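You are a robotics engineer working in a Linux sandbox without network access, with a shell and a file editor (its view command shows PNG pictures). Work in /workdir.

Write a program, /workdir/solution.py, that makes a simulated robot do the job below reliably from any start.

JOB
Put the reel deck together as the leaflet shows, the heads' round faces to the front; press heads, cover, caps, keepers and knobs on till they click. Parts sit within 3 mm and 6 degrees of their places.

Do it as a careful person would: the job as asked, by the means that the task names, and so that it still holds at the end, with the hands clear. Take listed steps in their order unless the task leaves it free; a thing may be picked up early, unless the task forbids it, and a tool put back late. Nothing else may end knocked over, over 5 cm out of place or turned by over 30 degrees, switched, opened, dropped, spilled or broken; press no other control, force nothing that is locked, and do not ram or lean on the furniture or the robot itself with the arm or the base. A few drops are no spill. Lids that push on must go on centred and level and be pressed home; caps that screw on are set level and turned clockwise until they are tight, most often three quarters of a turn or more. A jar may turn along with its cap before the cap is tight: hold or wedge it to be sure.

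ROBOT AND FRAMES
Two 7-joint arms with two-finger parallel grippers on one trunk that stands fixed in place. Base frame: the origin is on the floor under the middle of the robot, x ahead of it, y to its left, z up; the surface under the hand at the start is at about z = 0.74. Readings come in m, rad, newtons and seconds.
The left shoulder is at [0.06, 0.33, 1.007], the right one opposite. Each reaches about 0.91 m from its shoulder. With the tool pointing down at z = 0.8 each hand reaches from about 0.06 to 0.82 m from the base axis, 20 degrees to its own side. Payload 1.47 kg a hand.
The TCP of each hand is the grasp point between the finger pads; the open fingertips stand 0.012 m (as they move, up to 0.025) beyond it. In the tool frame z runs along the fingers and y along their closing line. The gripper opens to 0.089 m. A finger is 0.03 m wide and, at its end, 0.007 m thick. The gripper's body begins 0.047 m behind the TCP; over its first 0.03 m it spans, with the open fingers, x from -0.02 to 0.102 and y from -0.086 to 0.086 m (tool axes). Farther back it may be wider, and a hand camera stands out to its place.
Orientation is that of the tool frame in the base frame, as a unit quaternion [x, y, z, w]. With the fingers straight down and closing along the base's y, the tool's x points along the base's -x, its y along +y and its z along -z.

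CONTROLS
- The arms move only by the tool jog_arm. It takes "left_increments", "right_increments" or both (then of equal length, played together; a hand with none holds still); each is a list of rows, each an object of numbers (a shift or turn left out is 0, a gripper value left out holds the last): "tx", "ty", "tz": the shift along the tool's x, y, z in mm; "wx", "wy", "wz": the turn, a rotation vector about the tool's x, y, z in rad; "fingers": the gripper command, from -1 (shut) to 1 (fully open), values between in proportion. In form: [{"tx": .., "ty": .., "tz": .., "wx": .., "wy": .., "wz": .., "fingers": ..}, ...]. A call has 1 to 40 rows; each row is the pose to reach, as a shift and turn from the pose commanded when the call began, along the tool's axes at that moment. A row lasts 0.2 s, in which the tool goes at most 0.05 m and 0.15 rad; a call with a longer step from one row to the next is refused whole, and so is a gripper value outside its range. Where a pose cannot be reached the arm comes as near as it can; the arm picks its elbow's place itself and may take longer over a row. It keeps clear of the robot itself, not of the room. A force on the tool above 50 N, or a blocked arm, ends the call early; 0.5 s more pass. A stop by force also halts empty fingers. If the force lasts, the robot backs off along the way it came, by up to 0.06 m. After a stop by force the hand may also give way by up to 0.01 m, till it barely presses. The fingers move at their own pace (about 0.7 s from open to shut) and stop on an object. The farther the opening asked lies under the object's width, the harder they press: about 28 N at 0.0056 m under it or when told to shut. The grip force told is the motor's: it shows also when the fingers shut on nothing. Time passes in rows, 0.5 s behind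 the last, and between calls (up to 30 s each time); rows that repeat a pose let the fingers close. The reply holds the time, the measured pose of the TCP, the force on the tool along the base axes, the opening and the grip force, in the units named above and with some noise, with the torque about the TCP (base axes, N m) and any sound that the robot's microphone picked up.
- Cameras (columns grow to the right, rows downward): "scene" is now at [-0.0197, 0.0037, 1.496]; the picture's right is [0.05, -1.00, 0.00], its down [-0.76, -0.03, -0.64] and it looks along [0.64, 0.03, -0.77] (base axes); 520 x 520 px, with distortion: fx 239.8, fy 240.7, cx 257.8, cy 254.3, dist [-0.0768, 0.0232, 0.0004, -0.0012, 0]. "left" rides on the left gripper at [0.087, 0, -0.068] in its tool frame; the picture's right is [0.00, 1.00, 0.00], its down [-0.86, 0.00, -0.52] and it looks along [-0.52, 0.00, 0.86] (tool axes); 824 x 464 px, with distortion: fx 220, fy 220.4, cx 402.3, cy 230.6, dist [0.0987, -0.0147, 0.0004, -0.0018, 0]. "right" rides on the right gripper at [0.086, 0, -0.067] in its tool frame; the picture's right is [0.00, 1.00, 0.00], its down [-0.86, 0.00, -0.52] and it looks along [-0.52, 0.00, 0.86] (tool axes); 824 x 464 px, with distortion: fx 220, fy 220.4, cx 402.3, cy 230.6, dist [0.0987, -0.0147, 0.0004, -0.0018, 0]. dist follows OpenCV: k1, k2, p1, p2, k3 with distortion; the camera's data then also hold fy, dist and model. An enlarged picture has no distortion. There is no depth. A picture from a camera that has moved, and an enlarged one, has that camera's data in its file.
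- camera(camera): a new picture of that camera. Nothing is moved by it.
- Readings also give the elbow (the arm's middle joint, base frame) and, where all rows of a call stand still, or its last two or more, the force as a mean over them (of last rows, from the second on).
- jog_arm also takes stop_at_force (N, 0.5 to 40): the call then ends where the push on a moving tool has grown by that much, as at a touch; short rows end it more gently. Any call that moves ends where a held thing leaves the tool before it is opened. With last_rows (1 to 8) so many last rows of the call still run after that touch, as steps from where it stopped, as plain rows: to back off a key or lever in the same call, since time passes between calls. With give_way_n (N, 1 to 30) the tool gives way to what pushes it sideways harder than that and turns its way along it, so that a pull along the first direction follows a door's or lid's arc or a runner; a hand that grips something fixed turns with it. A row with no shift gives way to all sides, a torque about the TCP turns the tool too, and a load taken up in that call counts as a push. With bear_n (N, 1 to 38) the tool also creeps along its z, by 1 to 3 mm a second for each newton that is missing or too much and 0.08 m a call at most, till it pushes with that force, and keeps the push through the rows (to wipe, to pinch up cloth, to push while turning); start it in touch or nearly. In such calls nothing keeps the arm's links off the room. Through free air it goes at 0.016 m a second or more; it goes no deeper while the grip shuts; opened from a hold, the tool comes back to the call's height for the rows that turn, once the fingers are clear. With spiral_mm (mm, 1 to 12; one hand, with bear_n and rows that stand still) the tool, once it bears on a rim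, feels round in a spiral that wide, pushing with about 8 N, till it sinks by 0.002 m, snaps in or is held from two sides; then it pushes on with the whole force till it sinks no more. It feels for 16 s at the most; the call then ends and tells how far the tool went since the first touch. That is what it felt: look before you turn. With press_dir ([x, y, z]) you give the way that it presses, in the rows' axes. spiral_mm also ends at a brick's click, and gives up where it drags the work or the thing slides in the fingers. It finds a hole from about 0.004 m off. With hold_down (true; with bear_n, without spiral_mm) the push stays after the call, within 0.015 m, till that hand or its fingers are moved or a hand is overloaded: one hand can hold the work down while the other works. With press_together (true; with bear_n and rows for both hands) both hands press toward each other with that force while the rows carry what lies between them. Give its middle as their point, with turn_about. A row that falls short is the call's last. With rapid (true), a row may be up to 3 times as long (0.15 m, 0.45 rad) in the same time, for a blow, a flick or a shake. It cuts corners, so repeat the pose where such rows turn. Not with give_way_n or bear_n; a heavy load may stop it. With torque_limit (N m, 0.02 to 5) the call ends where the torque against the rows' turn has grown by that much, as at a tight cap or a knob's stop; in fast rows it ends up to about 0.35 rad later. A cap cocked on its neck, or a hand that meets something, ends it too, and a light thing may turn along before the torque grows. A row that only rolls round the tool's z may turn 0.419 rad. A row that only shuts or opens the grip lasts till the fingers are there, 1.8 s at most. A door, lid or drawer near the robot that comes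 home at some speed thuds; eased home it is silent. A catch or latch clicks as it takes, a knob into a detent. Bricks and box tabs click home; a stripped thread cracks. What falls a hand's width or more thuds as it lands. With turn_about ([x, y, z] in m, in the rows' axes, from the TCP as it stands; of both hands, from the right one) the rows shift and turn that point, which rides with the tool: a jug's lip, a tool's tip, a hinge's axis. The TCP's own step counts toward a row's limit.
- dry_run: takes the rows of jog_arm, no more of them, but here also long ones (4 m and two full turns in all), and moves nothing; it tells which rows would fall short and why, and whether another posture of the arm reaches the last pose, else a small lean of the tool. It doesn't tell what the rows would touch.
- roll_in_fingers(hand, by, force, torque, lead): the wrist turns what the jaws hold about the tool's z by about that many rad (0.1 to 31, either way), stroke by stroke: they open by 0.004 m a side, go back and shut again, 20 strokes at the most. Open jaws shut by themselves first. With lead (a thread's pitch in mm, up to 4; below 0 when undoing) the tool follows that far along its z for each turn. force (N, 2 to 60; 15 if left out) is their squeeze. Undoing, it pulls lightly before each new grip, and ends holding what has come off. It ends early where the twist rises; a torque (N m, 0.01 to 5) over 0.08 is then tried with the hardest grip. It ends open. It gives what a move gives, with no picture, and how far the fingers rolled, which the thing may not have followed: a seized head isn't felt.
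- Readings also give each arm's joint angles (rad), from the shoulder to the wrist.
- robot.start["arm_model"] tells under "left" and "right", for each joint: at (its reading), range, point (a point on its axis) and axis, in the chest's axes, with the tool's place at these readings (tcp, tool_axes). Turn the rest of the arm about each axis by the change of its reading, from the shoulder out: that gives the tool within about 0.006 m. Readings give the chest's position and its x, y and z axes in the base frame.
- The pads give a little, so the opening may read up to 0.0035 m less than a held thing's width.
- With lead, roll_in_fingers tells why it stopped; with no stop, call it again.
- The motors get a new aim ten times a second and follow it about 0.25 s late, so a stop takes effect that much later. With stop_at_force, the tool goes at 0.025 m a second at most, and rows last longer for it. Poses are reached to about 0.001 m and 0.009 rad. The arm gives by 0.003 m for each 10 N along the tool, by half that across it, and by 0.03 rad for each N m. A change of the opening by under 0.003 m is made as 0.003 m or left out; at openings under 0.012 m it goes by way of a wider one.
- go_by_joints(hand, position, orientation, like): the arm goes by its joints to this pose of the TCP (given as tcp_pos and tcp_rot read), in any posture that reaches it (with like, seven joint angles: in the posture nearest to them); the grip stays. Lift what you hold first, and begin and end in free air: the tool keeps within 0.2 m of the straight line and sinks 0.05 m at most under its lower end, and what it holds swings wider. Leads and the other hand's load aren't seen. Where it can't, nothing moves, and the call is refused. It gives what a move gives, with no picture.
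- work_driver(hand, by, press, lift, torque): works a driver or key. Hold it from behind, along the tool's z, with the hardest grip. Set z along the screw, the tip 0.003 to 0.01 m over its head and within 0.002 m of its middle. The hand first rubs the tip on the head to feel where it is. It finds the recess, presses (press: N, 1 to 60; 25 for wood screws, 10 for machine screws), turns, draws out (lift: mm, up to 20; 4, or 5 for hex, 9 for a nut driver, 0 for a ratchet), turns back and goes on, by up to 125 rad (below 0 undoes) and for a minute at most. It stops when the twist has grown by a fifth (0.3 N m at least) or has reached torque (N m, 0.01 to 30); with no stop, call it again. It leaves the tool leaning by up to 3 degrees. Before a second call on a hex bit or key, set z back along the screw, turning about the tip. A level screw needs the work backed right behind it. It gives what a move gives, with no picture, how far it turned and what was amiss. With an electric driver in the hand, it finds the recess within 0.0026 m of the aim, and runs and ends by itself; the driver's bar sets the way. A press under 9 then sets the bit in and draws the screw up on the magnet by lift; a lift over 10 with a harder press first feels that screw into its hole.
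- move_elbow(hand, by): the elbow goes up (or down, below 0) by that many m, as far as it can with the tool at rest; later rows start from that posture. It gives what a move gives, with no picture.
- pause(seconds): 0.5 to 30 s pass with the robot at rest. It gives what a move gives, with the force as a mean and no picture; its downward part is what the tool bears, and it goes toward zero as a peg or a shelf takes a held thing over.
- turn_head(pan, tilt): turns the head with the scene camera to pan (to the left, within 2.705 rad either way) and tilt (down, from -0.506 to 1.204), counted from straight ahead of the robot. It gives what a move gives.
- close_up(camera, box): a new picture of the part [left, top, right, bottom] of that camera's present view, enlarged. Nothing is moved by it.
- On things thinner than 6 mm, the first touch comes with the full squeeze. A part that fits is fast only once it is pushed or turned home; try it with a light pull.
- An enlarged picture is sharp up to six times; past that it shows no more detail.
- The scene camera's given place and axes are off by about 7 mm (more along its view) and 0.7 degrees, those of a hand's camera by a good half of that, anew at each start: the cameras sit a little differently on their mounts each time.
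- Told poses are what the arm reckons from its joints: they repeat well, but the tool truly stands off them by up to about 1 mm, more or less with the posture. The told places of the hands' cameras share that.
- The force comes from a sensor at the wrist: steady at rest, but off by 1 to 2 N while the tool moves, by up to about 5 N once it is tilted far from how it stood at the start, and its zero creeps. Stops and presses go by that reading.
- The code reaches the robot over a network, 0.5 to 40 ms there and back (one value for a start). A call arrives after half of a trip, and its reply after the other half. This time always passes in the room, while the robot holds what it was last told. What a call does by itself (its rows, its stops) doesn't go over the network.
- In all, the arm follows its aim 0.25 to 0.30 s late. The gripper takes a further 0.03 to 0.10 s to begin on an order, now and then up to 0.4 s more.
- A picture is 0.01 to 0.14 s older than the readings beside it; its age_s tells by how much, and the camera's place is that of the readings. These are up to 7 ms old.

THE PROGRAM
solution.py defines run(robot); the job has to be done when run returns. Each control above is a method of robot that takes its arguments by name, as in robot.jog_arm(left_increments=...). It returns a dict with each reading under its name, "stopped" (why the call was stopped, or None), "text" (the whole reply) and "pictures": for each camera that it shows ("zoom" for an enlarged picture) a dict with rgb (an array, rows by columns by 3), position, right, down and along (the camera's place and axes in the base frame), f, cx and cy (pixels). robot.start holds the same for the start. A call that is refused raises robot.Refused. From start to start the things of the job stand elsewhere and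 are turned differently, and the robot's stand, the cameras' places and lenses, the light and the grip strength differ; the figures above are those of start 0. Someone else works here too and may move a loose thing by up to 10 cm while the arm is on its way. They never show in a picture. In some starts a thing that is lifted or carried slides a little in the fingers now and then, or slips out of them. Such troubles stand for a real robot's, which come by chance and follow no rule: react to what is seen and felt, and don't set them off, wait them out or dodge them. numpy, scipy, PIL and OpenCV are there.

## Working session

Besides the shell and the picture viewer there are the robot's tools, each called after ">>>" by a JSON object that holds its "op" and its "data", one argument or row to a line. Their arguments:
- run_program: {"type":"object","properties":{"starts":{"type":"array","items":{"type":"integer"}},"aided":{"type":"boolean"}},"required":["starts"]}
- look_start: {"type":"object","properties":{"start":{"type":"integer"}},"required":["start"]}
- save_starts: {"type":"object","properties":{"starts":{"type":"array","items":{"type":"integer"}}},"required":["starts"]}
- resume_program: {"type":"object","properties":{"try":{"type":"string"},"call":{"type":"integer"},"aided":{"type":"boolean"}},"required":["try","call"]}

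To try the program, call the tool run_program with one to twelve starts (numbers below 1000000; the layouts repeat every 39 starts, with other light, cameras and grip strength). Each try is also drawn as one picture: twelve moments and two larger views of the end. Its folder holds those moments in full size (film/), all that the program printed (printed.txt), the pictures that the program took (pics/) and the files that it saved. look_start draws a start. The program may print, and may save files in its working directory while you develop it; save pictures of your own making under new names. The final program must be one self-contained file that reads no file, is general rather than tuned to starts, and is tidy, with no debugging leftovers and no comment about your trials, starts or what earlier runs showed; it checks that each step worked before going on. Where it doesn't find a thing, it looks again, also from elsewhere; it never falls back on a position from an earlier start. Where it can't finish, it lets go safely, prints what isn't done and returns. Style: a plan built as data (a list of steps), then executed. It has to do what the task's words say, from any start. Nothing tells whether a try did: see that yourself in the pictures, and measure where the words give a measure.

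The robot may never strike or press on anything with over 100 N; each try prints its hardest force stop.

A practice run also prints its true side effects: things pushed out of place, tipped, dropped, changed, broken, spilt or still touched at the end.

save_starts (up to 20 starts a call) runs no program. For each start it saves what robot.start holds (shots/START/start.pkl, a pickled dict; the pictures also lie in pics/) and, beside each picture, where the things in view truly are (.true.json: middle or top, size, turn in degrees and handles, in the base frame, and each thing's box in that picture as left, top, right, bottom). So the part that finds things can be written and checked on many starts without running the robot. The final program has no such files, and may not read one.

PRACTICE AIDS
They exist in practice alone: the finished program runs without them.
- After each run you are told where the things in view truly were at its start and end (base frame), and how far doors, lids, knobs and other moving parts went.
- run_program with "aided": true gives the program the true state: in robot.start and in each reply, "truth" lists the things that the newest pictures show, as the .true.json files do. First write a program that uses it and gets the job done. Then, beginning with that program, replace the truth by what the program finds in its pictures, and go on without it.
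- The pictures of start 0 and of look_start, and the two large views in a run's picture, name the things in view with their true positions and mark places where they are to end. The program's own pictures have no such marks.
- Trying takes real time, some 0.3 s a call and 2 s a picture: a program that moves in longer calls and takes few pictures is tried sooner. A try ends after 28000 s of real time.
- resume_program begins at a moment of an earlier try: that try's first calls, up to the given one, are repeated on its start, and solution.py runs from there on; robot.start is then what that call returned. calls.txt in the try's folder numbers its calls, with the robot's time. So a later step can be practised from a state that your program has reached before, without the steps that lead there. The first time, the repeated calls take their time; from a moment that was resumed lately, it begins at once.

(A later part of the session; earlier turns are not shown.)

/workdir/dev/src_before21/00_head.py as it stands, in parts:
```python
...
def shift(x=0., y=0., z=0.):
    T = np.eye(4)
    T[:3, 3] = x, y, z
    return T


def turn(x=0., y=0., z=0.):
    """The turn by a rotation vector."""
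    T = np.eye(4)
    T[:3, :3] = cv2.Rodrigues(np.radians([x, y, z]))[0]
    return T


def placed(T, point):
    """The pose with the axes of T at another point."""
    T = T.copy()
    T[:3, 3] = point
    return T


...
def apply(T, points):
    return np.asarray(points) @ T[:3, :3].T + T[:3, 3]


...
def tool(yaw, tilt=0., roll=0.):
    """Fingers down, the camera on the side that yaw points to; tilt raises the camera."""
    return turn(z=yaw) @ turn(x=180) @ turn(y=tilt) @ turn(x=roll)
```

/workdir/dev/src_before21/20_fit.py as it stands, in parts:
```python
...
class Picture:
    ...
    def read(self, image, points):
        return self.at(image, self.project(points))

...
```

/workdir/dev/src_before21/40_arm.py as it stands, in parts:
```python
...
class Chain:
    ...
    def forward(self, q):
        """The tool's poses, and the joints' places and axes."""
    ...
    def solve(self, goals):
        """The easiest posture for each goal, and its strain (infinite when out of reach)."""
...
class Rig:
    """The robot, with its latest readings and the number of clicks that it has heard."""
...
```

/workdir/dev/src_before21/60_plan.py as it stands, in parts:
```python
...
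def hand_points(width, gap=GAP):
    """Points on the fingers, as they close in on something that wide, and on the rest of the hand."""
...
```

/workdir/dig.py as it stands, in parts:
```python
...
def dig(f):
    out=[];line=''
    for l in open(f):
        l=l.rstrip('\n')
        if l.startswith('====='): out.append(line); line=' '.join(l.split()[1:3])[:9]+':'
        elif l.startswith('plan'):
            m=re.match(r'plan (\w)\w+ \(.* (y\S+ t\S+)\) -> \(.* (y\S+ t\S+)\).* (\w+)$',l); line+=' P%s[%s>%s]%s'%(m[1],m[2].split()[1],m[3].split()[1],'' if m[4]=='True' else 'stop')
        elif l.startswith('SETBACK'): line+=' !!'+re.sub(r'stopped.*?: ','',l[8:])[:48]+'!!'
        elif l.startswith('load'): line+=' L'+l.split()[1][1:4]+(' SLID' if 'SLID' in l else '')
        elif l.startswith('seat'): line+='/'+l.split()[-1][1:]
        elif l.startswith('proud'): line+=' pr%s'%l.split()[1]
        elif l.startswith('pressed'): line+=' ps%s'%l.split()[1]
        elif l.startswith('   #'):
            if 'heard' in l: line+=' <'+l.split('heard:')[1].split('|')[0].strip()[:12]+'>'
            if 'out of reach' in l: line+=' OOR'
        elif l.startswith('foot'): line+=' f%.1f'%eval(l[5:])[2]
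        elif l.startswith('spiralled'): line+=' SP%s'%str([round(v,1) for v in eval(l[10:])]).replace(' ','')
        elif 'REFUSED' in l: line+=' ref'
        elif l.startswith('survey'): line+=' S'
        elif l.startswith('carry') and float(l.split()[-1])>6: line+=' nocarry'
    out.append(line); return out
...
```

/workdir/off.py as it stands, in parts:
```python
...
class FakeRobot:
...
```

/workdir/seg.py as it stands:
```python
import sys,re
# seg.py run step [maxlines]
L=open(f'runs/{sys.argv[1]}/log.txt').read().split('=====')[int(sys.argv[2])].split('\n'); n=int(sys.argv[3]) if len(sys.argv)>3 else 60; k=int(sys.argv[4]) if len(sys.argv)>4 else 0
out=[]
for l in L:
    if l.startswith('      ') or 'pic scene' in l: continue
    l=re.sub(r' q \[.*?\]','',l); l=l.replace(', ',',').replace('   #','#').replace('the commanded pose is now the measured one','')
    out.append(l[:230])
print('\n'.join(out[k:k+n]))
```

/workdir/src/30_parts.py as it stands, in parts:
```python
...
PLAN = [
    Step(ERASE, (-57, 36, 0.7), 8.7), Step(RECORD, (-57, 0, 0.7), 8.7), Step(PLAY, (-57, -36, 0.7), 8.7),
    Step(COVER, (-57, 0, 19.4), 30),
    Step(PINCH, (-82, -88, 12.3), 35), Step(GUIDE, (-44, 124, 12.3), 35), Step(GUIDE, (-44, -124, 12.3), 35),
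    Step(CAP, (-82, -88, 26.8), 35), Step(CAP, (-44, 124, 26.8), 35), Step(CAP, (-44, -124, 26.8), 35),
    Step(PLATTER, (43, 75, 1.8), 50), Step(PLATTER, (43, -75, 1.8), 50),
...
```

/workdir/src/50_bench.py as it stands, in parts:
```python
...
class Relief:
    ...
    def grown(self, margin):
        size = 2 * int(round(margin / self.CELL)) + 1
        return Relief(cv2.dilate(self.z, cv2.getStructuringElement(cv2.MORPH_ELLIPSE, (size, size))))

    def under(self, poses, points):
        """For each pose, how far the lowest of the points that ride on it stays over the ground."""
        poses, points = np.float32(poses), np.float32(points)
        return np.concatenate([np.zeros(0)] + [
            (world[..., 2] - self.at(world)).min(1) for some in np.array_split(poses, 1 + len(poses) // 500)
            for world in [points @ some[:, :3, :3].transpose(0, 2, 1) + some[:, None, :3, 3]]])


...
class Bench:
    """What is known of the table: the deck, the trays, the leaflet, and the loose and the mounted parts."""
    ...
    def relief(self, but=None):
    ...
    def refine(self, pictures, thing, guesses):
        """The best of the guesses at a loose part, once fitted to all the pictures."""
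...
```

```bash
cd /workdir; sed -i "s/        elif l.startswith('survey'): line+=' S'/        elif l.startswith('survey'): line+=' S'\n        elif l.startswith('DROP'): line+=' DROP'+l.split()[1]\n        elif l.startswith('comb'): line+=' C'+''.join(l.split()[1:2])\n        elif l.startswith('on pin'): line+=' pin'+l.split()[2]/" dig.py; sed -i "s/elif l.startswith('SETBACK'): line+=/elif l.startswith('SETBACK') and 'practice' not in l: line+=/" dig.py; python dig.py runs/021_start41 runs/021_start48 runs/021_start53 runs/021_start62; grep -h rss runs/021*/log.txt | sort -k2 -n | tail -1
```

```text
## runs/021_start41
 S
erase hea: Pr[t-30>t59]stop Pr[t0>t0] L.71/.65 f8.0 <snap> SP[1.0,-1.4,0.2]
record he: Pr[t0>t0] L.66/.72 f8.8 <snap> SP[-2.5,-0.2,0.4]
play head: Pr[t0>t0] DROP2 S pin0.02 C0.50 C0.64 Pr[t0>t0] Pr[t0>t0] !!the play head is not where it was seen!! S C0.45 C0.50 !!the play head is not where it was seen!! S C0.41 C0.43 !!the play head is not where it was seen!! S C0.45 C0.45 !!the play head is not where it was seen!! S C0.31 C0.42 !!the right hand cannot look there!! S C0.29 C0.42 !!the right hand cannot look there!! S C0.31 C0.42 !!the right hand cannot look there!! S C0.29 C0.43 !!the right hand cannot look there!! S C0.30 C0.42 !!the right hand cannot look there!! S C0.27 C0.44 !!the right hand cannot look there!! S C0.30 C0.43 !!the right hand cannot look there!!
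## runs/021_start48
 S
erase hea: Pr[t-27>t59]stop !!the held thing left the tool; the commanded pose!! S Pr[t-28>t59]stop Pr[t0>t0] L.71/.76 f6.9 <snap> SP[1.6,0.6,-0.0]
record he: Pr[t7>t10]stop Pr[t-8>t-10]stop Pr[t-26>t59]stop Pr[t0>t0] L.66/.74 f7.7 <snap> SP[0.8,-1.0,0.9]
play head: Pr[t0>t0] DROP4 S pin0.02 Pr[t49>t-39]stop Pr[t0>t0] L.68/.67 f7.5 <snap> SP[1.1,0.2,0.8]
head cove: Pr[t0>t0] L.70 SLID/.60 f1.7 <snap> ps-1.29
pinch rol: Pl[t0>t0] L.70/.59 f22.8 SP[1.5,0.6,-0.2]
guide rol: Pl[t0>t0] DROP1 S pin0.28 Pl[t0>t0] L.54/.61 f-0.0
guide rol: Pl[t0>t0] !!the held thing left the tool; the commanded pose!! S pin0.25 Pl[t0>t0] L.54/.66 f22.0 SP[1.9,0.6,-0.0]
roller ca: Pl[t0>t0] L.46/.71 f0.8 <snap> ps-0.50
roller ca: Pl[t0>t0] DROP6 S pin0.24 Pl[t0>t0] !!the roller cap is not where it was seen!! S Pl[t0>t0] L.58/.66 f1.0 <snap> ps-0.01
roller ca: Pl[t0>t0] DROP1 S pin0.20 Pl[t0>t0] Pl[t5>t0]stop Pl[t0>t0] L.44/.60 f1.0 <snap> ps-0.21
reel plat: Pl[t0>t0] L.72/.61 f30.2 SP[3.2,-0.2,-0.1]
reel plat: Pr[t0>t0] L.47 SLID/.74 f-0.6
full reel: Pl[t0>t0] DROP7 S pin0.29 Pl[t0>t0] L.73/.56 f36.4 SP[2.4,0.3,0.3]
empty ree: Pr[t0>t0] DROP4 S pin0.21 Pr[t0>t0] L.77/.52 f35.8 SP[0.0,1.9,-0.2]
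reel keep: Pl[t0>t0] L.51/.63 f9.7 <snap> SP[1.6,0.9,-0.0]
reel keep: Pr[t0>t0] DROP5 S pin0.00 Pr[t0>t0] L.56/.58 f4.0 <snap> ps-0.61
black kno: Pl[t0>t0] L.71/.63 f1.3 <snap> ps-0.18
black kno: Pl[t-16>t50]stop nocarry ref ref Pl[t0>t0] L.63/.71 f0.7 <snap> ps-0.58
## runs/021_start53
 S
erase hea: Pr[t0>t0] L.71/.70 f7.6 <snap> SP[-0.5,-0.6,0.2]
record he: Pr[t0>t0] DROP5 S pin0.00 Pr[t-9>t-10]stop Pr[t59>t-29]stop Pr[t0>t0] L.60/.69 f8.9 <snap> SP[-0.5,-0.9,0.2]
play head: Pr[t0>t0] L.69/.75 f7.6 <snap> SP[-0.6,-1.0,-0.2]
head cove: Pr[t2>t0]stop DROP3 S Pr[t0>t0] L.81/.58 f11.8 SP[-0.1,-1.7,0.1] ps-0.07 <snap> pr-1.17
pinch rol: Pl[t8>t0]stop Pl[t0>t0] L.70/.54 f22.7 SP[-1.9,-0.7,-0.4]
guide rol: Pl[t0>t0] L.69/.57 f22.8 SP[-1.5,0.4,-0.1]
guide rol: Pl[t0>t0] DROP1 S pin0.24 Pl[t0>t0] L.62/.57 f0.1
roller ca: Pl[t0>t0] L.46/.62 f1.2 <snap> ps-0.19
roller ca: Pl[t0>t0] DROP7 S pin0.24 Pl[t0>t0] L.54/.55 f8.2 <snap> SP[-1.8,0.4,-0.4]
roller ca: Pl[t59>t-9]stop Pl[t-10>t59]stop nocarry ref ref ref Pl[t0>t0] L.40/.53 f0.7 <snap> ps-0.69
reel plat: Pl[t0>t0] L.72/.50 f47.0 SP[-1.0,-0.5,-0.1]
reel plat: Pr[t0>t0] DROP4 S pin0.00 Pr[t4>t-10] L.83/.64 f47.8 SP[-1.7,-1.6,0.0]
full reel: Pl[t0>t0] DROP4 S pin0.28 Pl[t0>t0] L.71/.39 f10.6 pr0.38
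empty ree: Pr[t0>t0] L.79/.49 f35.2 SP[-1.5,-0.7,0.3]
reel keep: Pl[t0>t0] DROP3 S pin0.00 Pl[t0>t0] L.58/.57 f11.4 SP[-1.1,0.3,-0.3] ps-0.60 <snap> pr0.03
reel keep: Pr[t0>t0] DROP3 S pin0.00 Pr[t0>t0] L.55/.66 f11.9 <snap> SP[-2.3,-0.4,0.1]
black kno: Pl[t3>t0]stop DROP3 S !!there is no way to take the black knob to its pl!! S !!there is no way to take the black knob to its pl!! S Pl[t9>t9] L.55 f11.5 <snap> SP[-2.0,0.0,-0.4]
black kno: !!there is no way to take the black knob to its pl!! S !!there is no way to take the black knob to its pl!! S !!there is no way to take the black knob to its pl!! S !!there is no way to take the black knob to its pl!! S !!there is no way to take the black knob to its pl!! S !!there is no way to take the black knob to its pl!! S !!there is no way to take the black knob to its pl!! S !!there is no way to take the black knob to its pl!! S !!there is no way to take the black knob to its pl!! S !!there is no way to take the black knob to its pl!! S !!there is no way to take the black knob to its pl!! S !!there is no way to take the black knob to its pl!!
## runs/021_start62
 S
erase hea: Pr[t-29>t59]stop nocarry ref ref Pr[t60>t-29]stop Pr[t0>t0] L.44 SLID/.66 f4.4 <snap> ps-3.43
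record he: Pr[t0>t0] L.62/.72 f5.6 <snap> ps-1.52
play head: Pr[t0>t0] !!the held thing left the tool; the commanded pose!! S pin0.02 C0.65 Pl[t-29>t59]stop Pl[t19>t19] L.63/.71 f7.7 <snap> SP[1.7,-0.3,0.7]
head cove: Pr[t4>t0]stop Pr[t5>t0]stop DROP2 S Pr[t-3>t0]stop Pr[t0>t0] L.80/.51 f0.0 ps-0.86 <snap> pr-1.77
pinch rol: Pl[t-20>t-20] DROP2 S pin0.22 Pl[t20>t20] L.67/.60 f22.6 SP[1.6,1.0,-0.4]
guide rol: Pr[t9>t9] !!the force on the tool passed its limit at 50 N (!! S Pr[t9>t9] DROP4 S pin0.26 C0.53 C0.57 !!the guide roller is not where it was seen!! S C0.47 C0.59 Pr[t0>t0] L.69/.59 f21.9 SP[-1.0,0.3,-0.2]
guide rol: !!the guide roller is not where it was seen!! S C0.46 C0.57 !!the guide roller is not where it was seen!! S C0.47 C0.54 !!the guide roller is not where it was seen!! S C0.46 C0.52 !!the guide roller is not where it was seen!! S C0.50 C0.52 !!the guide roller is not where it was seen!! S C0.53 C0.53 !!the guide roller is not where it was seen!! S C0.46 C0.51 !!the guide roller is not where it was seen!! S C0.47 C0.47 !!the guide roller is not where it was seen!! S C0.43 C0.47 !!the guide roller is not where it was seen!! S C0.43 C0.51 !!the guide roller is not where it was seen!! S C0.44 C0.44 !!the guide roller is not where it was seen!! S C0.43 C0.43 !!the guide roller is not where it was seen!!
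rss 1001
```

```bash
cd /workdir; for s in 41 48 53 62; do grep -h rss runs/021_start$s/log.txt | awk '{printf "%s ",$2}'; echo; done; python seg.py 021_start41 3 400 | grep -vE "^#" | cut -c1-260 | head -40
```

```text
1001 1001 1001 
957 957 957 957 957 957 957 957 957 957 957 957 957 957 957 957 957 957 
998 998 998 998 998 998 998 998 998 998 998 998 998 998 998 998 998 998 
997 997 997 997 997 997 997 
 play head (-57,-36,0.7) cpu 75
rss 1001
guesses 0.91/2 0.91/0 0.83/0 0.83/1 0.66/0 0.66/0
study 0.91 0.24 [617.83,-343.52,763.95] [-0.62,0.51,0.95] [0.0,0.0,0.91] 
plan right (617,-343,786 y-88 t0) -> (651,-85,832 y-90 t0) hold [0.0,-0.0,36.99] lift 0.00 True
hover 0.80 0.49 [0.5,-0.01,0.88] [0.0,0.0,-0.55]
at grasp [-0.43,0.43,-0.22]
carry 15 [818.0,818.0,818.0,818.0,818.0,818.0,850.0,865.0,865.0,878.0,886.0,886.0,886.0,881.0,881.0] 0.01
DROP 2 [621.0,-325.2,818.4]
SETBACK dropped for practice
survey [708.86,-49.52,795.0,-0.0,0.0,-0.26] 
on pin 0.02 0.44 [-0.0,0.23,-0.02]
comb 0.50 t4 [ 611. -297.  763.] 0.41 t93 [626. -88. 804.] 0.28 t179 [667.  72. 809.] 0.28 t179 [667.  72. 809.] 0.28 t175 [712.  15. 809.] 0.27 t87 [806.  81. 805.]
comb 0.64 t2 [ 615. -303.  763.] 0.50 t4 [ 611. -297.  763.] 0.42 t176 [864. 158. 754.] 0.42 t87 [864.  18. 750.] 0.40 t176 [867. -64. 754.] 0.38 t84 [ 862. -172.  750.]
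guesses 0.54/1 0.53/1 0.51/0 0.50/1 0.50/0 0.50/1
study 0.59 1.73 [615.76,-304.4,762.66] [0.64,-1.35,-0.32] [0.23,0.01,0.59] 
plan right (615,-304,785 y-78 t0) -> (651,-85,832 y-90 t0) hold [0.0,-0.0,36.99] lift 0.00 True
hover 0.26 2.85 [0.58,0.21,-0.66] [-0.0,-0.0,-0.44]
guesses 0.53/0 0.52/0 0.49/1 0.48/0 0.48/1 0.46/1
study 0.53 0.83 [617.01,-300.42,762.58] [1.25,3.98,-0.42] [0.27,0.03,0.53] 
plan right (617,-300,785 y1 t0) -> (651,-85,832 y-90 t0) hold [0.0,-0.0,36.99] lift 0.00 True
hover 0.27 5.93 [-0.66,0.16,-2.53] [0.0,-0.0,-90.21]
guesses 0.54/1 0.54/1 0.53/0 0.53/1 0.50/0 0.50/1
study 0.54 2.59 [614.44,-300.96,764.15] [-2.56,-0.55,1.15] [0.12,0.08,0.54] 
SETBACK the play head is not where it was seen
survey [708.86,-49.52,795.0,-0.0,0.0,-0.26] 
comb 0.45 t93 [626. -87. 804.] 0.39 t3 [ 609. -297.  763.] 0.28 t178 [667.  72. 809.] 0.28 t178 [667.  72. 809.] 0.28 t90 [755.  26. 805.] 0.27 t87 [806.  81. 805.]
comb 0.50 t2 [ 615. -303.  763.] 0.45 t93 [626. -87. 804.] 0.44 t87 [861. 158. 750.] 0.42 t86 [864.  16. 750.] 0.41 t176 [867. -64. 754.] 0.38 t84 [ 862. -169.  750.]
guesses 0.53/0 0.53/1 0.52/1 0.52/0 0.51/0 0.49/1
study 0.53 0.85 [616.69,-300.37,761.72] [1.71,2.49,-1.27] [0.18,0.04,0.53] 
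SETBACK the play head is not where it was seen
survey [708.86,-49.52,795.0,-0.0,0.0,-0.26] 
comb 0.41 t94 [625. -87. 804.] 0.31 t174 [668.  73. 809.] 0.31 t174 [668.  73. 809.] 0.27 t87 [806.  81. 805.] 0.27 t87 [806.  81. 805.] 0.26 t87 [ 806. -181.  805.]
comb 0.43 t88 [865. 163. 749.] 0.42 t87 [864.  19. 750.] 0.41 t94 [625. -87. 804.] 0.39 t176 [867. -65. 754.] 0.38 t84 [ 862. -168.  750.] 0.34 t97 [863.  60. 747.]
guesses
SETBACK the play head is not where it was seen
survey [708.86,-49.52,795.0,-0.0,0.0,-0.26] 
comb 0.45 t93 [626. -88. 804.] 0.28 t92 [673.  -7. 803.] 0.27 t90 [ 809. -184.  804.] 0.27 t177 [ 664. -169.  809.] 0.27 t177 [ 664. -169.  809.] 0.27 t87 [806.  81. 805.]
comb 0.45 t93 [626. -88. 804.] 0.44 t87 [864.  18. 750.] 0.39 t176 [867. -65. 754.] 0.39 t84 [ 862. -169.  750.] 0.36 t84 [ 863. -157.  750.] 0.35 t1 [ 615. -303.  763.]
guesses 0.55/89 0.53/89 0.50/89 0.46/90
```

```bash
cd /workdir; python pp.py 021_start41 3 guesses,hover 0.45
```

```text
0 135_zoom.png; 1 139_zoom.png; 2 219_zoom.png; 3 224_zoom.png; 4 227_zoom.png; 5 233_zoom.png; 6 236_zoom.png; 7 300_zoom.png; 8 365_zoom.png; 9 428_zoom.png; 
```

View /workdir/v/a.png

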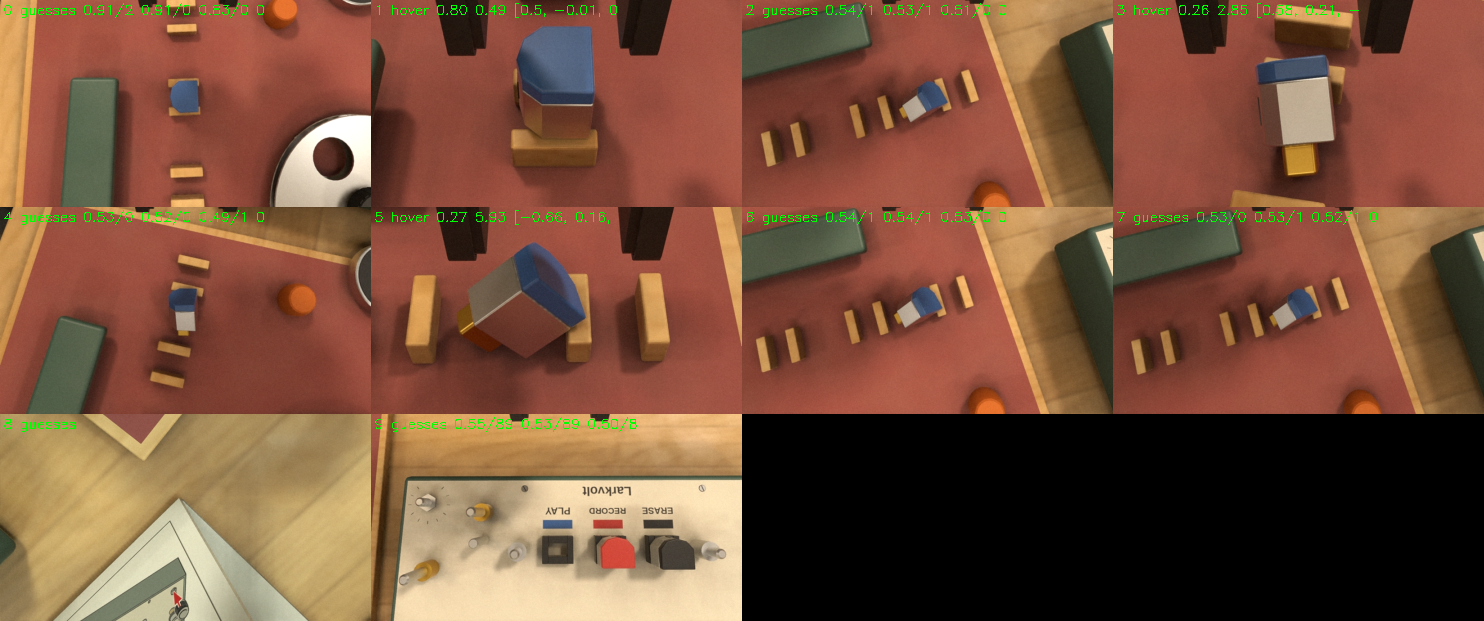

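```bash
cd /workdir; python seg.py 021_start53 18 400 | grep -vE "^#" | cut -c1-200 | head -8;  python seg.py 021_start62 6 600 | grep -vE "^#" | cut -c1-260 | head -40; python seg.py 021_start62 7 600 | grep -vE "^#" | cut -c1-260 | head -12; python pp.py 021_start53 17,18 guesses,study 0.45 0,1,2,3,4,5,6,7; cp v/a.png v/b.png; python pp.py 021_start62 6,7 guesses,hover,comb 0.45
```

```text
 black knob (-89,-129,3.2) cpu 288
rss 998
guesses 0.58/89 0.58/89 0.53/90 0.51/90 0.51/90 0.51/90
study 0.61 92.27 [600.05,223.64,750.52] [-1.21,0.95,-0.48] [] TRUE[-1.1,-0.6,0.5] t90
SETBACK there is no way to take the black knob to its place
survey [591.36,48.66,795.0,-0.0,0.0,1.37] 
guesses 0.66/89 0.65/89 0.59/90 0.57/86 0.56/91 0.55/89
study 0.61 88.15 [599.82,223.44,750.32] [-1.48,0.75,-0.68] [] TRUE[-0.8,-0.4,0.7] t90
 guide roller (-44,124,12.3) cpu 172
rss 997
guesses 0.94/1 0.94/0 0.94/0 0.94/0 0.74/23 0.73/25
study 0.94 0.43 [643.04,136.42,757.68] [3.93,-8.61,1.69] [] TRUE[1.0,0.6,-1.7] t0
plan right (639,134,779 y33 t9) -> (713,-213,837 y10 t9) hold [-4.07,0.0,30.1] lift 0.00 True
SETBACK stopped (right hand): the force on the tool passed its limit at 50 N (the readings are from after the stop); 
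survey [652.22,-99.08,795.0,-0.0,0.0,-169.62] 
guesses 0.94/0 0.94/0 0.94/1 0.94/0 0.75/21 0.74/21
study 0.94 1.46 [643.01,136.48,755.9] [3.77,-8.57,-0.09] [] TRUE[1.0,0.5,0.1] t0
plan right (639,133,779 y40 t9) -> (713,-213,837 y10 t9) hold [-4.07,0.0,30.1] lift 0.00 True
hover 0.74 0.60 [0.49,-0.93,0.16] [0.0,-0.0,-0.0]
at grasp [0.0,0.59,0.3]
carry 20 [811.0,821.0,843.0,867.0,879.0,879.0,879.0,885.0,885.0,885.0,885.0,885.0,885.0,885.0,885.0,885.0,885.0,885.0,885.0,879.0] 0.19
DROP 4 [651.1,77.9,866.9]
SETBACK dropped for practice
survey [652.22,-99.08,795.0,-0.0,0.0,-169.62] 
on pin 0.26 0.12 [0.24,-0.21,0.0]
comb 0.53 t89 [638.  87. 751.] 0.47 t89 [529.   8. 806.] 0.47 t89 [529.   7. 806.] 0.46 t88 [528.   9. 806.] 0.44 t89 [536. -34. 806.] 0.43 t89 [ 557. -142.  806.]
comb 0.57 t84 [ 752. -484.  759.] 0.56 t89 [ 755. -451.  760.] 0.56 t4 [569. 141. 756.] 0.56 t31 [493. 339. 760.] 0.53 t89 [638.  87. 751.] 0.53 t87 [ 753. -453.  760.]
guesses 0.49/87 0.49/88
study 0.46 89.17 [753.85,-451.23,759.72] [1.6,32.67,0.43] [] TRUE[-106.8,528.2,-7.7] t41
SETBACK the guide roller is not where it was seen
survey [652.22,-99.08,795.0,-0.0,0.0,-169.62] 
comb 0.47 t88 [642.  88. 751.] 0.43 t87 [529.   6. 806.] 0.43 t87 [529.   6. 806.] 0.42 t87 [ 575. -240.  806.] 0.41 t87 [739. -84. 806.] 0.41 t88 [ 551. -108.  806.]
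comb 0.59 t85 [ 755. -450.  760.] 0.55 t31 [493. 339. 760.] 0.55 t28 [596. 320. 760.] 0.53 t87 [656. 175. 760.] 0.50 t87 [543. 267. 760.] 0.48 t88 [543. 260. 760.]
guesses 0.94/1 0.93/1 0.74/21 0.73/29 0.71/24 0.71/20
study 0.93 0.99 [568.98,140.93,755.03] [7.86,-9.02,-0.98] [] TRUE[1.0,0.1,1.0] t0
plan right (568,140,776 y-174 t0) -> (717,-213,834 y145 t0) hold [0.0,0.0,27.46] lift 0.00 True
hover 0.83 0.33 [0.74,-0.83,0.03] [-0.0,-0.0,-0.12]
at grasp [0.58,0.3,0.04]
carry 21 [809.0,809.0,809.0,837.0,842.0,842.0,844.0,844.0,844.0,844.0,847.0,880.0,880.0,883.0,883.0,883.0,883.0,883.0,883.0,883.0,877.0] 0.02
load 0.69[-0.5,0.0,-0.0]0 0.62[-0.3,-0.1,-0.2]0 0.58[-0.2,-0.1,-0.5]5 0.59[-0.1,-0.2,-0.2]-5 
held [0.55,-0.0,27.6,179.89,0.37,0.19] TRUE[0.7,0.6,-0.6] t0
edges 149
seat [0.52,0.33,0.0] [0.49,0.35,0.05,0.01,-0.01,0.01] 0.59
foot [0.08,0.45,21.9]
spiralled [-1.02,0.35,-0.2]

 guide roller (-44,-124,12.3) cpu 237
rss 997
guesses 0.52/88 0.52/88 0.52/89 0.51/89
study 0.47 89.53 [754.81,-450.1,758.76] [-0.65,-0.05,-0.75] [] TRUE[-35.8,238.1,55.2] t0
SETBACK the guide roller is not where it was seen
survey [652.22,-99.08,795.0,-0.0,0.0,-169.62] 
comb 0.46 t88 [528.  12. 806.] 0.45 t88 [528.  12. 806.] 0.43 t89 [ 559. -155.  806.] 0.43 t88 [642.  87. 751.] 0.43 t85 [743. -90. 807.] 0.42 t88 [ 575. -241.  806.]
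comb 0.57 t29 [493. 339. 760.] 0.55 t28 [596. 319. 760.] 0.52 t88 [544. 260. 760.] 0.52 t89 [653. 176. 760.] 0.51 t87 [844.  91. 751.] 0.50 t87 [543. 266. 760.]
guesses 0.51/0 0.50/0 0.49/2 0.48/0 0.47/32 0.47/25
study 0.50 3.29 [494.17,335.9,754.68] [1.1,-2.77,-5.62] [] TRUE[152.8,-258.9,-2.7] t41
SETBACK the guide roller is not where it was seen
survey [652.22,-99.08,795.0,-0.0,0.0,-169.62] 
0 864_zoom.png; 1 867_zoom.png; 2 896_zoom.png; 3 899_zoom.png; 4 915_zoom.png; 5 918_zoom.png; 6 933_zoom.png; 7 936_zoom.png; 0 413_zoom.png; 1 433_zoom.png; 2 439_zoom.png; 3 476_zoom.png; 4 508_zoom.png; 5 511_zoom.png; 6 539_zoom.png; 7 571_zoom.png; 8 576_zoom.png; 9 582_zoom.png; 10 602_zoom.png; 11 630_zoom.png; 12 662_zoom.png; 13 667_zoom.png; 14 691_zoom.png; 15 723_zoom.png; 16 728_zoom.png; 17 753_zoom.png; 18 784_zoom.png; 19 789_zoom.png; 20 814_zoom.png; 21 846_zoom.png; 22 851_zoom.png; 23 875_zoom.png; 24 907_zoom.png; 25 912_zoom.png; 26 940_zoom.png; 27 971_zoom.png; 28 976_zoom.png; 29 1004_zoom.png; 30 1035_zoom.png; 31 1040_zoom.png; 32 1068_zoom.png; 33 1099_zoom.png; 34 1103_zoom.png; 35 1131_zoom.png; 36 1162_zoom.png; 37 1166_zoom.png; 38 1194_zoom.png; 39 1225_zoom.png; 40 1229_zoom.png; 41 1257_zoom.png; 42 1288_zoom.png; 43 1292_zoom.png; 
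```

View /workdir/v/b.png

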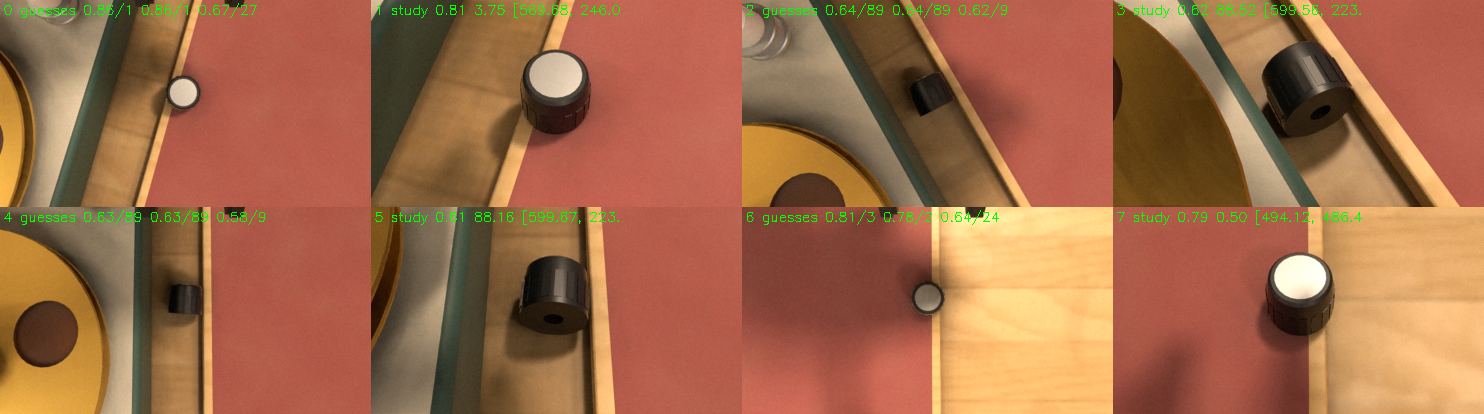

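View /workdir/v/a.png

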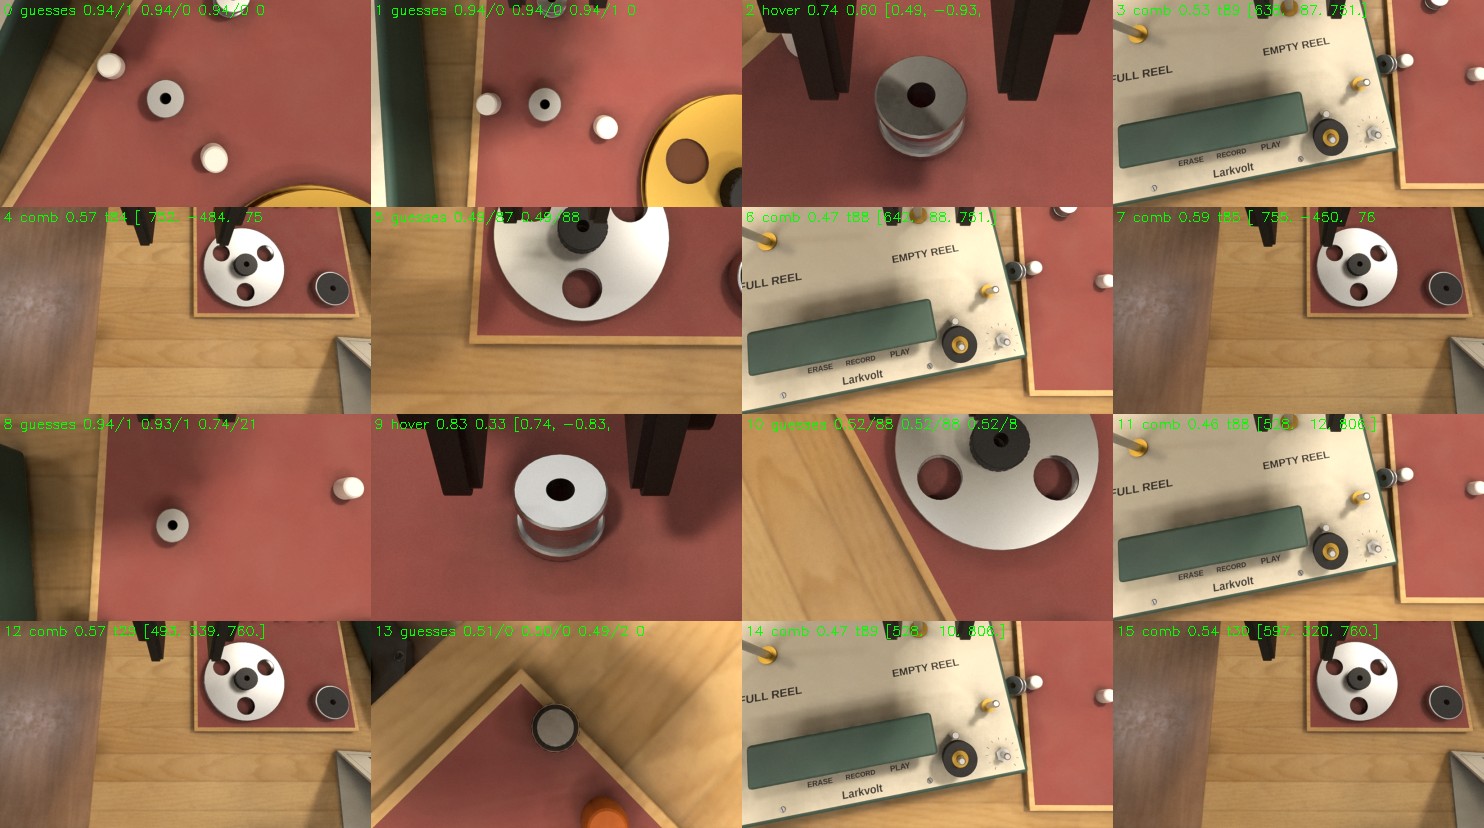

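```bash
cd /workdir; python seg.py 021_start62 6 16 0 | cut -c1-330; grep -E "^(cal|scene|deck)" runs/021_start62/log.txt | cut -c1-250; for s in 41 48 53 62; do grep -E "^study" runs/021_start$s/log.txt | head -14 | sed -E 's/.*\] (\[[^]]*\]) \[.*/\1/' | tr -d ' ' | tr '\n' ' '; echo; done
```

```text
 guide roller (-44,124,12.3) cpu 172
rss 997
#369 611.1 jog l  [723.8,6.2,877.9] F [-0.3,-0.9,-0.2] w28.1 
#370 613.0 go_ l  [586.1,114.7,878.5] F [-0.3,-0.9,-0.3] w28.1 
#371 613.9 jog l  [587.6,115.0,849.1] F [-0.1,-0.5,0.1] w28.1 
#372 614.7 jog l  [587.5,115.0,849.0] F [-0.1,-0.6,0.2] w28.1 
#373 pic left
guesses 0.94/1 0.94/0 0.94/0 0.94/0 0.74/23 0.73/25
study 0.94 0.43 [643.04,136.42,757.68] [3.93,-8.61,1.69] [] TRUE[1.0,0.6,-1.7] t0
plan right (639,134,779 y33 t9) -> (713,-213,837 y10 t9) hold [-4.07,0.0,30.1] lift 0.00 True
#374 619.9 go_ l  [299.7,549.9,1050.6] F [0.0,-0.6,0.0] w28.1 
#375 621.3 jog r  [300.0,-550.1,1050.0] F [-0.2,0.0,0.0] w28.1 
#376 623.8 go_ r  [662.2,51.0,854.1] F [-0.8,0.5,0.8] w27.7 stops so far: 1,the hardest at 50 N | stopped (right hand): the force on the tool passed its limit at 50 N (the readings are from after the stop); the commanded pose is
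SETBACK stopped (right hand): the force on the tool passed its limit at 50 N (the readings are from after the stop); 
#377 624.8 jog r  [662.5,50.0,878.8] F [0.0,-0.1,-0.3] w31.4 stops so far: 1,the hardest at 50 N
#378 628.0 go_ r  [300.8,-549.5,1050.0] F [-0.1,-0.2,0.3] w31.4 stops so far: 1,the hardest at 50 N
cal left [0.09, -2.86, -5.61, 0.13, 0.02, -0.05, 18.46, -0.32, -0.0, -0.0, 0.0, 0.03] [0.55, 0.56, 0.55, 0.53, 0.49] 0.20
deck [651.98, -98.28, 795.0, -0.0, -0.0, -169.46]
cal right [-0.04, 1.34, 3.14, -0.02, -0.24, -0.03, 0.23, -0.8, 0.0, 0.0, 0.0, -0.16] [0.53, 0.53, 0.59, 0.52, 0.52] 0.22
deck [652.22, -99.08, 795.0, -0.0, 0.0, -169.62]
cal scene [-0.31, -0.57, -61.99, 0.46, 0.21, 0.21, 0.0, -0.0, -0.0, 0.0, 0.0, 0.0] [0.1] 0.07
scene [-4.76, -1.39, -56.21, 0.49, 0.42, 0.21] 0.15
[2.06,-0.12,-0.26] [-0.02,1.13,-0.86] [-2.65,1.38,1.8] [-0.62,0.51,0.95] [0.64,-1.35,-0.32] [1.25,3.98,-0.42] [-2.56,-0.55,1.15] [1.71,2.49,-1.27] [-2.0,1.32,1.52] 
[0.83,-0.05,-0.38] [0.65,0.5,0.03] [-1.21,-0.19,0.35] [0.71,-0.01,-0.47] [-0.06,1.39,-0.86] [-0.88,-0.2,1.25] [-2.48,1.32,1.51] [-0.6,0.14,0.61] [-0.65,-0.68,-1.37] [0.28,1.08,0.92] [1.31,-0.73,0.69] [0.39,-0.84,1.74] [0.65,-0.83,1.75] [0.52,0.07,-0.38] 
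[0.04,1.37,1.99] [0.15,1.19,-0.28] [1.2,-0.59,-0.3] [0.8,-0.26,-0.16] [1.07,0.11,0.8] [-0.31,0.99,1.96] [1.0,2.01,-5.13] [4.85,8.65,6.0] [-3.04,1.0,0.71] [-1.18,-0.24,-1.71] [0.56,-1.09,-0.46] [-1.54,-0.38,-0.36] [0.1,1.04,1.16] [-1.15,-0.99,1.34] 
[12.3,27.83,-1.33] [-25.22,-0.53,-5.6] [-0.34,0.35,-1.06] [5.57,22.94,-0.22] [9.08,24.22,1.0] [-0.34,1.29,-0.56] [-0.96,-0.35,-2.17] [20.91,21.69,1.91] [17.98,38.17,4.24] [-0.67,-1.4,2.5] [10.3,-9.81,0.16] [9.83,-8.31,0.08] [3.93,-8.61,1.69] [3.77,-8.57,-0.09] 
```

```bash
cd /workdir; for r in 021_start41 021_start48 021_start53; do grep -E "^(cal scene|scene)" runs/$r/log.txt | cut -c1-150; done; cat > t31.py <<'E'
exec(open('rr.py').read())
rig=Rig(FakeRobot(23)); arm=rig.arms[1]
deck=shift(652.22,-99.08,795)@turn(z=-169.62); B=Bench(deck); B.done=PLAN[:5]
rel=B.relief().grown(10); finger,body=hand_points(20); pts=np.r_[finger[::3],body]
q0=arm.chain.solve(arm.home)[0][0]
goal=placed(tool(33,9),[639,134,779+32]); q1=arm.chain.solve(goal)[0][0]
for lev in np.arange(811,900,15):
    e,m=arm.chain.refine(np.array([arm.home,placed(goal,[639,134,lev])]),[q0,q1])
    print(lev,[round(float(rel.under(arm.chain.forward(np.linspace(*e,n))[0],pts).min()),1) for n in (25,50,100,300)], np.linalg.norm(np.diff(arm.chain.forward(np.linspace(*e,25))[0][:,:3,3],axis=0),axis=1).max())
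E
python t31.py; cat t27.py
```

```text
cal scene [-0.43, 6.19, -10.89, 0.02, 0.09, -0.28, 0.0, -0.0, 0.0, 0.0, 0.0, -0.0] [0.25] 0.29
scene [-0.7, 5.63, -9.14, 0.02, 0.09, -0.33] 0.52
cal scene [2.36, 7.81, -8.55, 0.18, 0.33, 0.46, 0.0, 0.0, 0.0, -0.0, 0.0, -0.0] [0.3] 0.32
scene [5.1, 4.16, -5.65, -0.01, 0.15, 0.48] 0.52
cal scene [-0.69, 0.42, -0.11, 0.32, 0.27, 0.3, 0.0, -0.0, 0.0, 0.0, 0.0, 0.0] [0.32] 0.13
scene [-2.26, 3.89, 1.43, 0.56, 0.35, 0.3] 0.54
811 [-5.0, -5.8, -6.2, -8.1] 48.97425510991507
826 [8.5, 7.7, 7.4, 5.6] 48.72066660315895
841 [22.1, 21.3, 21.0, 19.2] 48.475290103221
856 [35.7, 35.0, 34.6, 33.0] 48.237025441027896
871 [49.4, 48.7, 48.3, 46.7] 48.00452775803481
886 [63.1, 62.4, 62.1, 60.5] 47.77607128317686
exec(open('off.py').read())
import time,types
def log(*a): pass
rng=np.random.default_rng(int(sys.argv[1])); C=pickle.load(open('cal10.pkl','rb'))
for s in STARTS[int(sys.argv[1])%2::2]:
    V,th,D=caldata(s); line=[]; t0=time.time()
    for side in ('left','right'):
        P=[v for v in V if v.tag=='cal' and v.side==side]; true=[p.pose.copy() for p in P]
        for rep in range(2):
            e=corr(rng.normal(size=6)*[4,4,6,.4,.4,.4]*1.8); d0=moved(D,np.r_[rng.normal(size=2)*15,0,0,0,rng.normal()*1.2])
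            d0=shift(*d0[:2,3],DECK_TOP)@turn(z=heading(d0[:,0]))
            for p,T in zip(P,true): p.told=p.pose=T@inv(e); p.camera=types.SimpleNamespace(name=side)
            fix,d,sup=align(P,d0,np.eye(4),np.r_[np.repeat([6,1],3),20,20,.02,.03,.03,2])
            pt=np.array([0,0,150.]); line.append('%.2f/%.1f/%.1f'%(sup,np.linalg.norm(apply(fix,pt)-apply(e,pt)),np.linalg.norm((d-C[s][side][1])[:2,3])))
    P=[V[0]]+V[3:7]; true=[p.pose.copy() for p in P]; line.append('|')
    for rep in range(3):
        e=corr(rng.normal(size=6)*[7,7,12,.7,.7,.7]*1.5)
        for p,T in zip(P,true): p.told=p.pose=T@inv(e); p.camera=types.SimpleNamespace(name='s')
        sg=(7,7,10,1,1,1); fix,_,s0=align(P[:1],D,np.eye(4),np.r_[sg,[.01]*6])
        x,sup=fit(lambda x:[(p,p.told@moved(fix,x),DECK,D) for p in P],sg,(3,2,1.5,1,1))
        pts=np.array([(450,450,750),(450,-450,750),(800,450,750),(800,-450,750.)]); a=P[0].project(pts); P[0].pose=true[0]
        line.append('%.2f,%.2f/%.1f'%(s0,sup,np.abs(P[0].on_level(a,750)-pts).max()))
    print(s,*line,'%.0fs'%(time.time()-t0),flush=True)
```

```bash
cd /workdir; grep -E "^   #37[4-8] " runs/021_start62/log.txt | cut -c1-160; grep -E "^37[4-8]\b" runs/021_start62/calls.txt | cut -c1-420; grep -B1 -A4 "^plan right (639" runs/021_start62/log.txt | tail -6 | cut -c1-150
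```

```text
   #374 619.9 go_ l  [299.7, 549.9, 1050.6] F [0.0, -0.6, 0.0] w28.1 q [-0.8, -0.5, 0.0, 2.3, 0.0, 1.4, -0.8] 
   #375 621.3 jog r  [300.0, -550.1, 1050.0] F [-0.2, 0.0, 0.0] w28.1 q [-0.8, -0.5, 0.0, 2.3, 0.0, 1.4, -0.7] 
   #376 623.8 go_ r  [662.2, 51.0, 854.1] F [-0.8, 0.5, 0.8] w27.7 q [0.6, 0.9, 0.0, 1.0, -0.0, 1.1, 0.1] stops so far: 1, the hardest at 50 N | stopped (right 
   #377 624.8 jog r  [662.5, 50.0, 878.8] F [0.0, -0.1, -0.3] w31.4 q [0.6, 0.9, 0.0, 1.0, -0.0, 1.2, 0.1] stops so far: 1, the hardest at 50 N
   #378 628.0 go_ r  [300.8, -549.5, 1050.0] F [-0.1, -0.2, 0.3] w31.4 q [-0.8, -0.5, 0.0, 2.3, 0.0, 1.4, -0.8] stops so far: 1, the hardest at 50 N
374 623.8 s go_by_joints
375 624.8 s jog_arm
376 628.0 s go_by_joints
377 628.0 s close_up
378 628.0 s close_up
study 0.94 1.46 [643.01, 136.48, 755.9] [3.77, -8.57, -0.09] [] TRUE[1.0, 0.5, 0.1] t0
plan right (639,133,779 y40 t9) -> (713,-213,837 y10 t9) hold [-4.07, 0.0, 30.1] lift 0.00 True
   #393 645.7 go_ l  [299.8, 550.4, 1049.9] F [0.1, -0.7, 0.0] w28.1 q [-0.8, -0.5, 0.0, 2.3, 0.0, 1.4, -0.7] stops so far: 1, the hardest at 50 N
   #394 646.7 jog r  [300.7, -549.6, 1049.9] F [-0.1, -0.1, 0.2] w28.1 q [-0.8, -0.5, 0.0, 2.3, 0.0, 1.4, -0.8] stops so far: 1, the hardest at 50 N
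   #395 649.2 go_ r  [639.9, 134.1, 852.2] F [0.3, -0.1, -0.2] w28.1 q [0.7, 1.0, 0.0, 0.9, -0.0, 1.1, -0.0] stops so far: 1, the hardest at 50 N
   #396 650.4 jog r  [640.7, 133.6, 808.2] F [0.2, -0.1, 0.1] w28.1 q [0.7, 1.1, 0.0, 0.9, -0.0, 1.0, -0.0] stops so far: 1, the hardest at 50 N
```

```bash
cd /workdir; cat >> t31.py <<'E'
e,m=arm.chain.refine(np.array([arm.home,placed(goal,[639,134,841])]),[q0,q1]); Q=np.linspace(*e,41); W=arm.chain.forward(Q)[0]
for q,T in list(zip(Q,W))[28:]: print(q.round(2),T[:3,3].round(),rel.under([T],pts).round())
print(apply(deck,[(43,75,50),(43,-75,50),(-44,-124,35),(-82,-88,35)]))
E
python t31.py | tail -18; python - <<'E'
import json,glob
print(open('/workdir/runs/021_start62/calls.txt').read().split('\n')[370:376]); print(glob.glob('/workdir/runs/021_start62/*'))
E
```

```text
886 [63.1, 62.4, 62.1, 60.5] 47.77607128317686
[ 0.25  0.57 -0.    1.29 -0.01  1.17 -0.14] [ 695. -168.  965.] [104.]
[ 0.29  0.61 -0.    1.25 -0.01  1.17 -0.12] [ 698. -143.  956.] [94.]
[ 0.33  0.65 -0.    1.21 -0.01  1.16 -0.1 ] [ 699. -118.  947.] [85.]
[ 0.36  0.69 -0.    1.18 -0.01  1.15 -0.08] [699. -92. 938.] [75.]
[ 0.4   0.73 -0.    1.14 -0.01  1.14 -0.06] [698. -67. 928.] [65.]
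[ 0.43  0.77 -0.    1.11 -0.01  1.14 -0.04] [695. -41. 918.] [55.]
[ 0.47  0.81 -0.    1.07 -0.01  1.13 -0.02] [692. -15. 908.] [45.]
[ 0.5   0.85 -0.    1.04 -0.01  1.12  0.  ] [686.  10. 897.] [41.]
[ 0.54  0.89 -0.    1.   -0.01  1.12  0.03] [679.  36. 886.] [29.]
[ 0.57  0.92 -0.    0.96 -0.01  1.11  0.05] [671.  61. 875.] [28.]
[ 0.61  0.96 -0.    0.93 -0.02  1.1   0.07] [662.  86. 864.] [51.]
[ 0.65  1.   -0.    0.89 -0.02  1.09  0.09] [651. 110. 853.] [77.]
[ 0.68  1.04 -0.    0.86 -0.02  1.09  0.11] [639. 134. 841.] [74.]
[[ 623.44 -180.6   845.  ]
 [ 596.41  -33.05  845.  ]
 [ 673.16   30.82  830.  ]
 [ 717.02    2.25  830.  ]]
['371 614.7 s close_up', '372 619.9 s go_by_joints', '373 621.3 s jog_arm', '374 623.8 s go_by_joints', '375 624.8 s jog_arm', '376 628.0 s go_by_joints']
['/workdir/runs/021_start62/log.txt', '/workdir/runs/021_start62/film', '/workdir/runs/021_start62/calls.txt', '/workdir/runs/021_start62/solution.py', '/workdir/runs/021_start62/printed.txt', '/workdir/runs/021_start62/pics', '/workdir/runs/021_start62/film.png']
```

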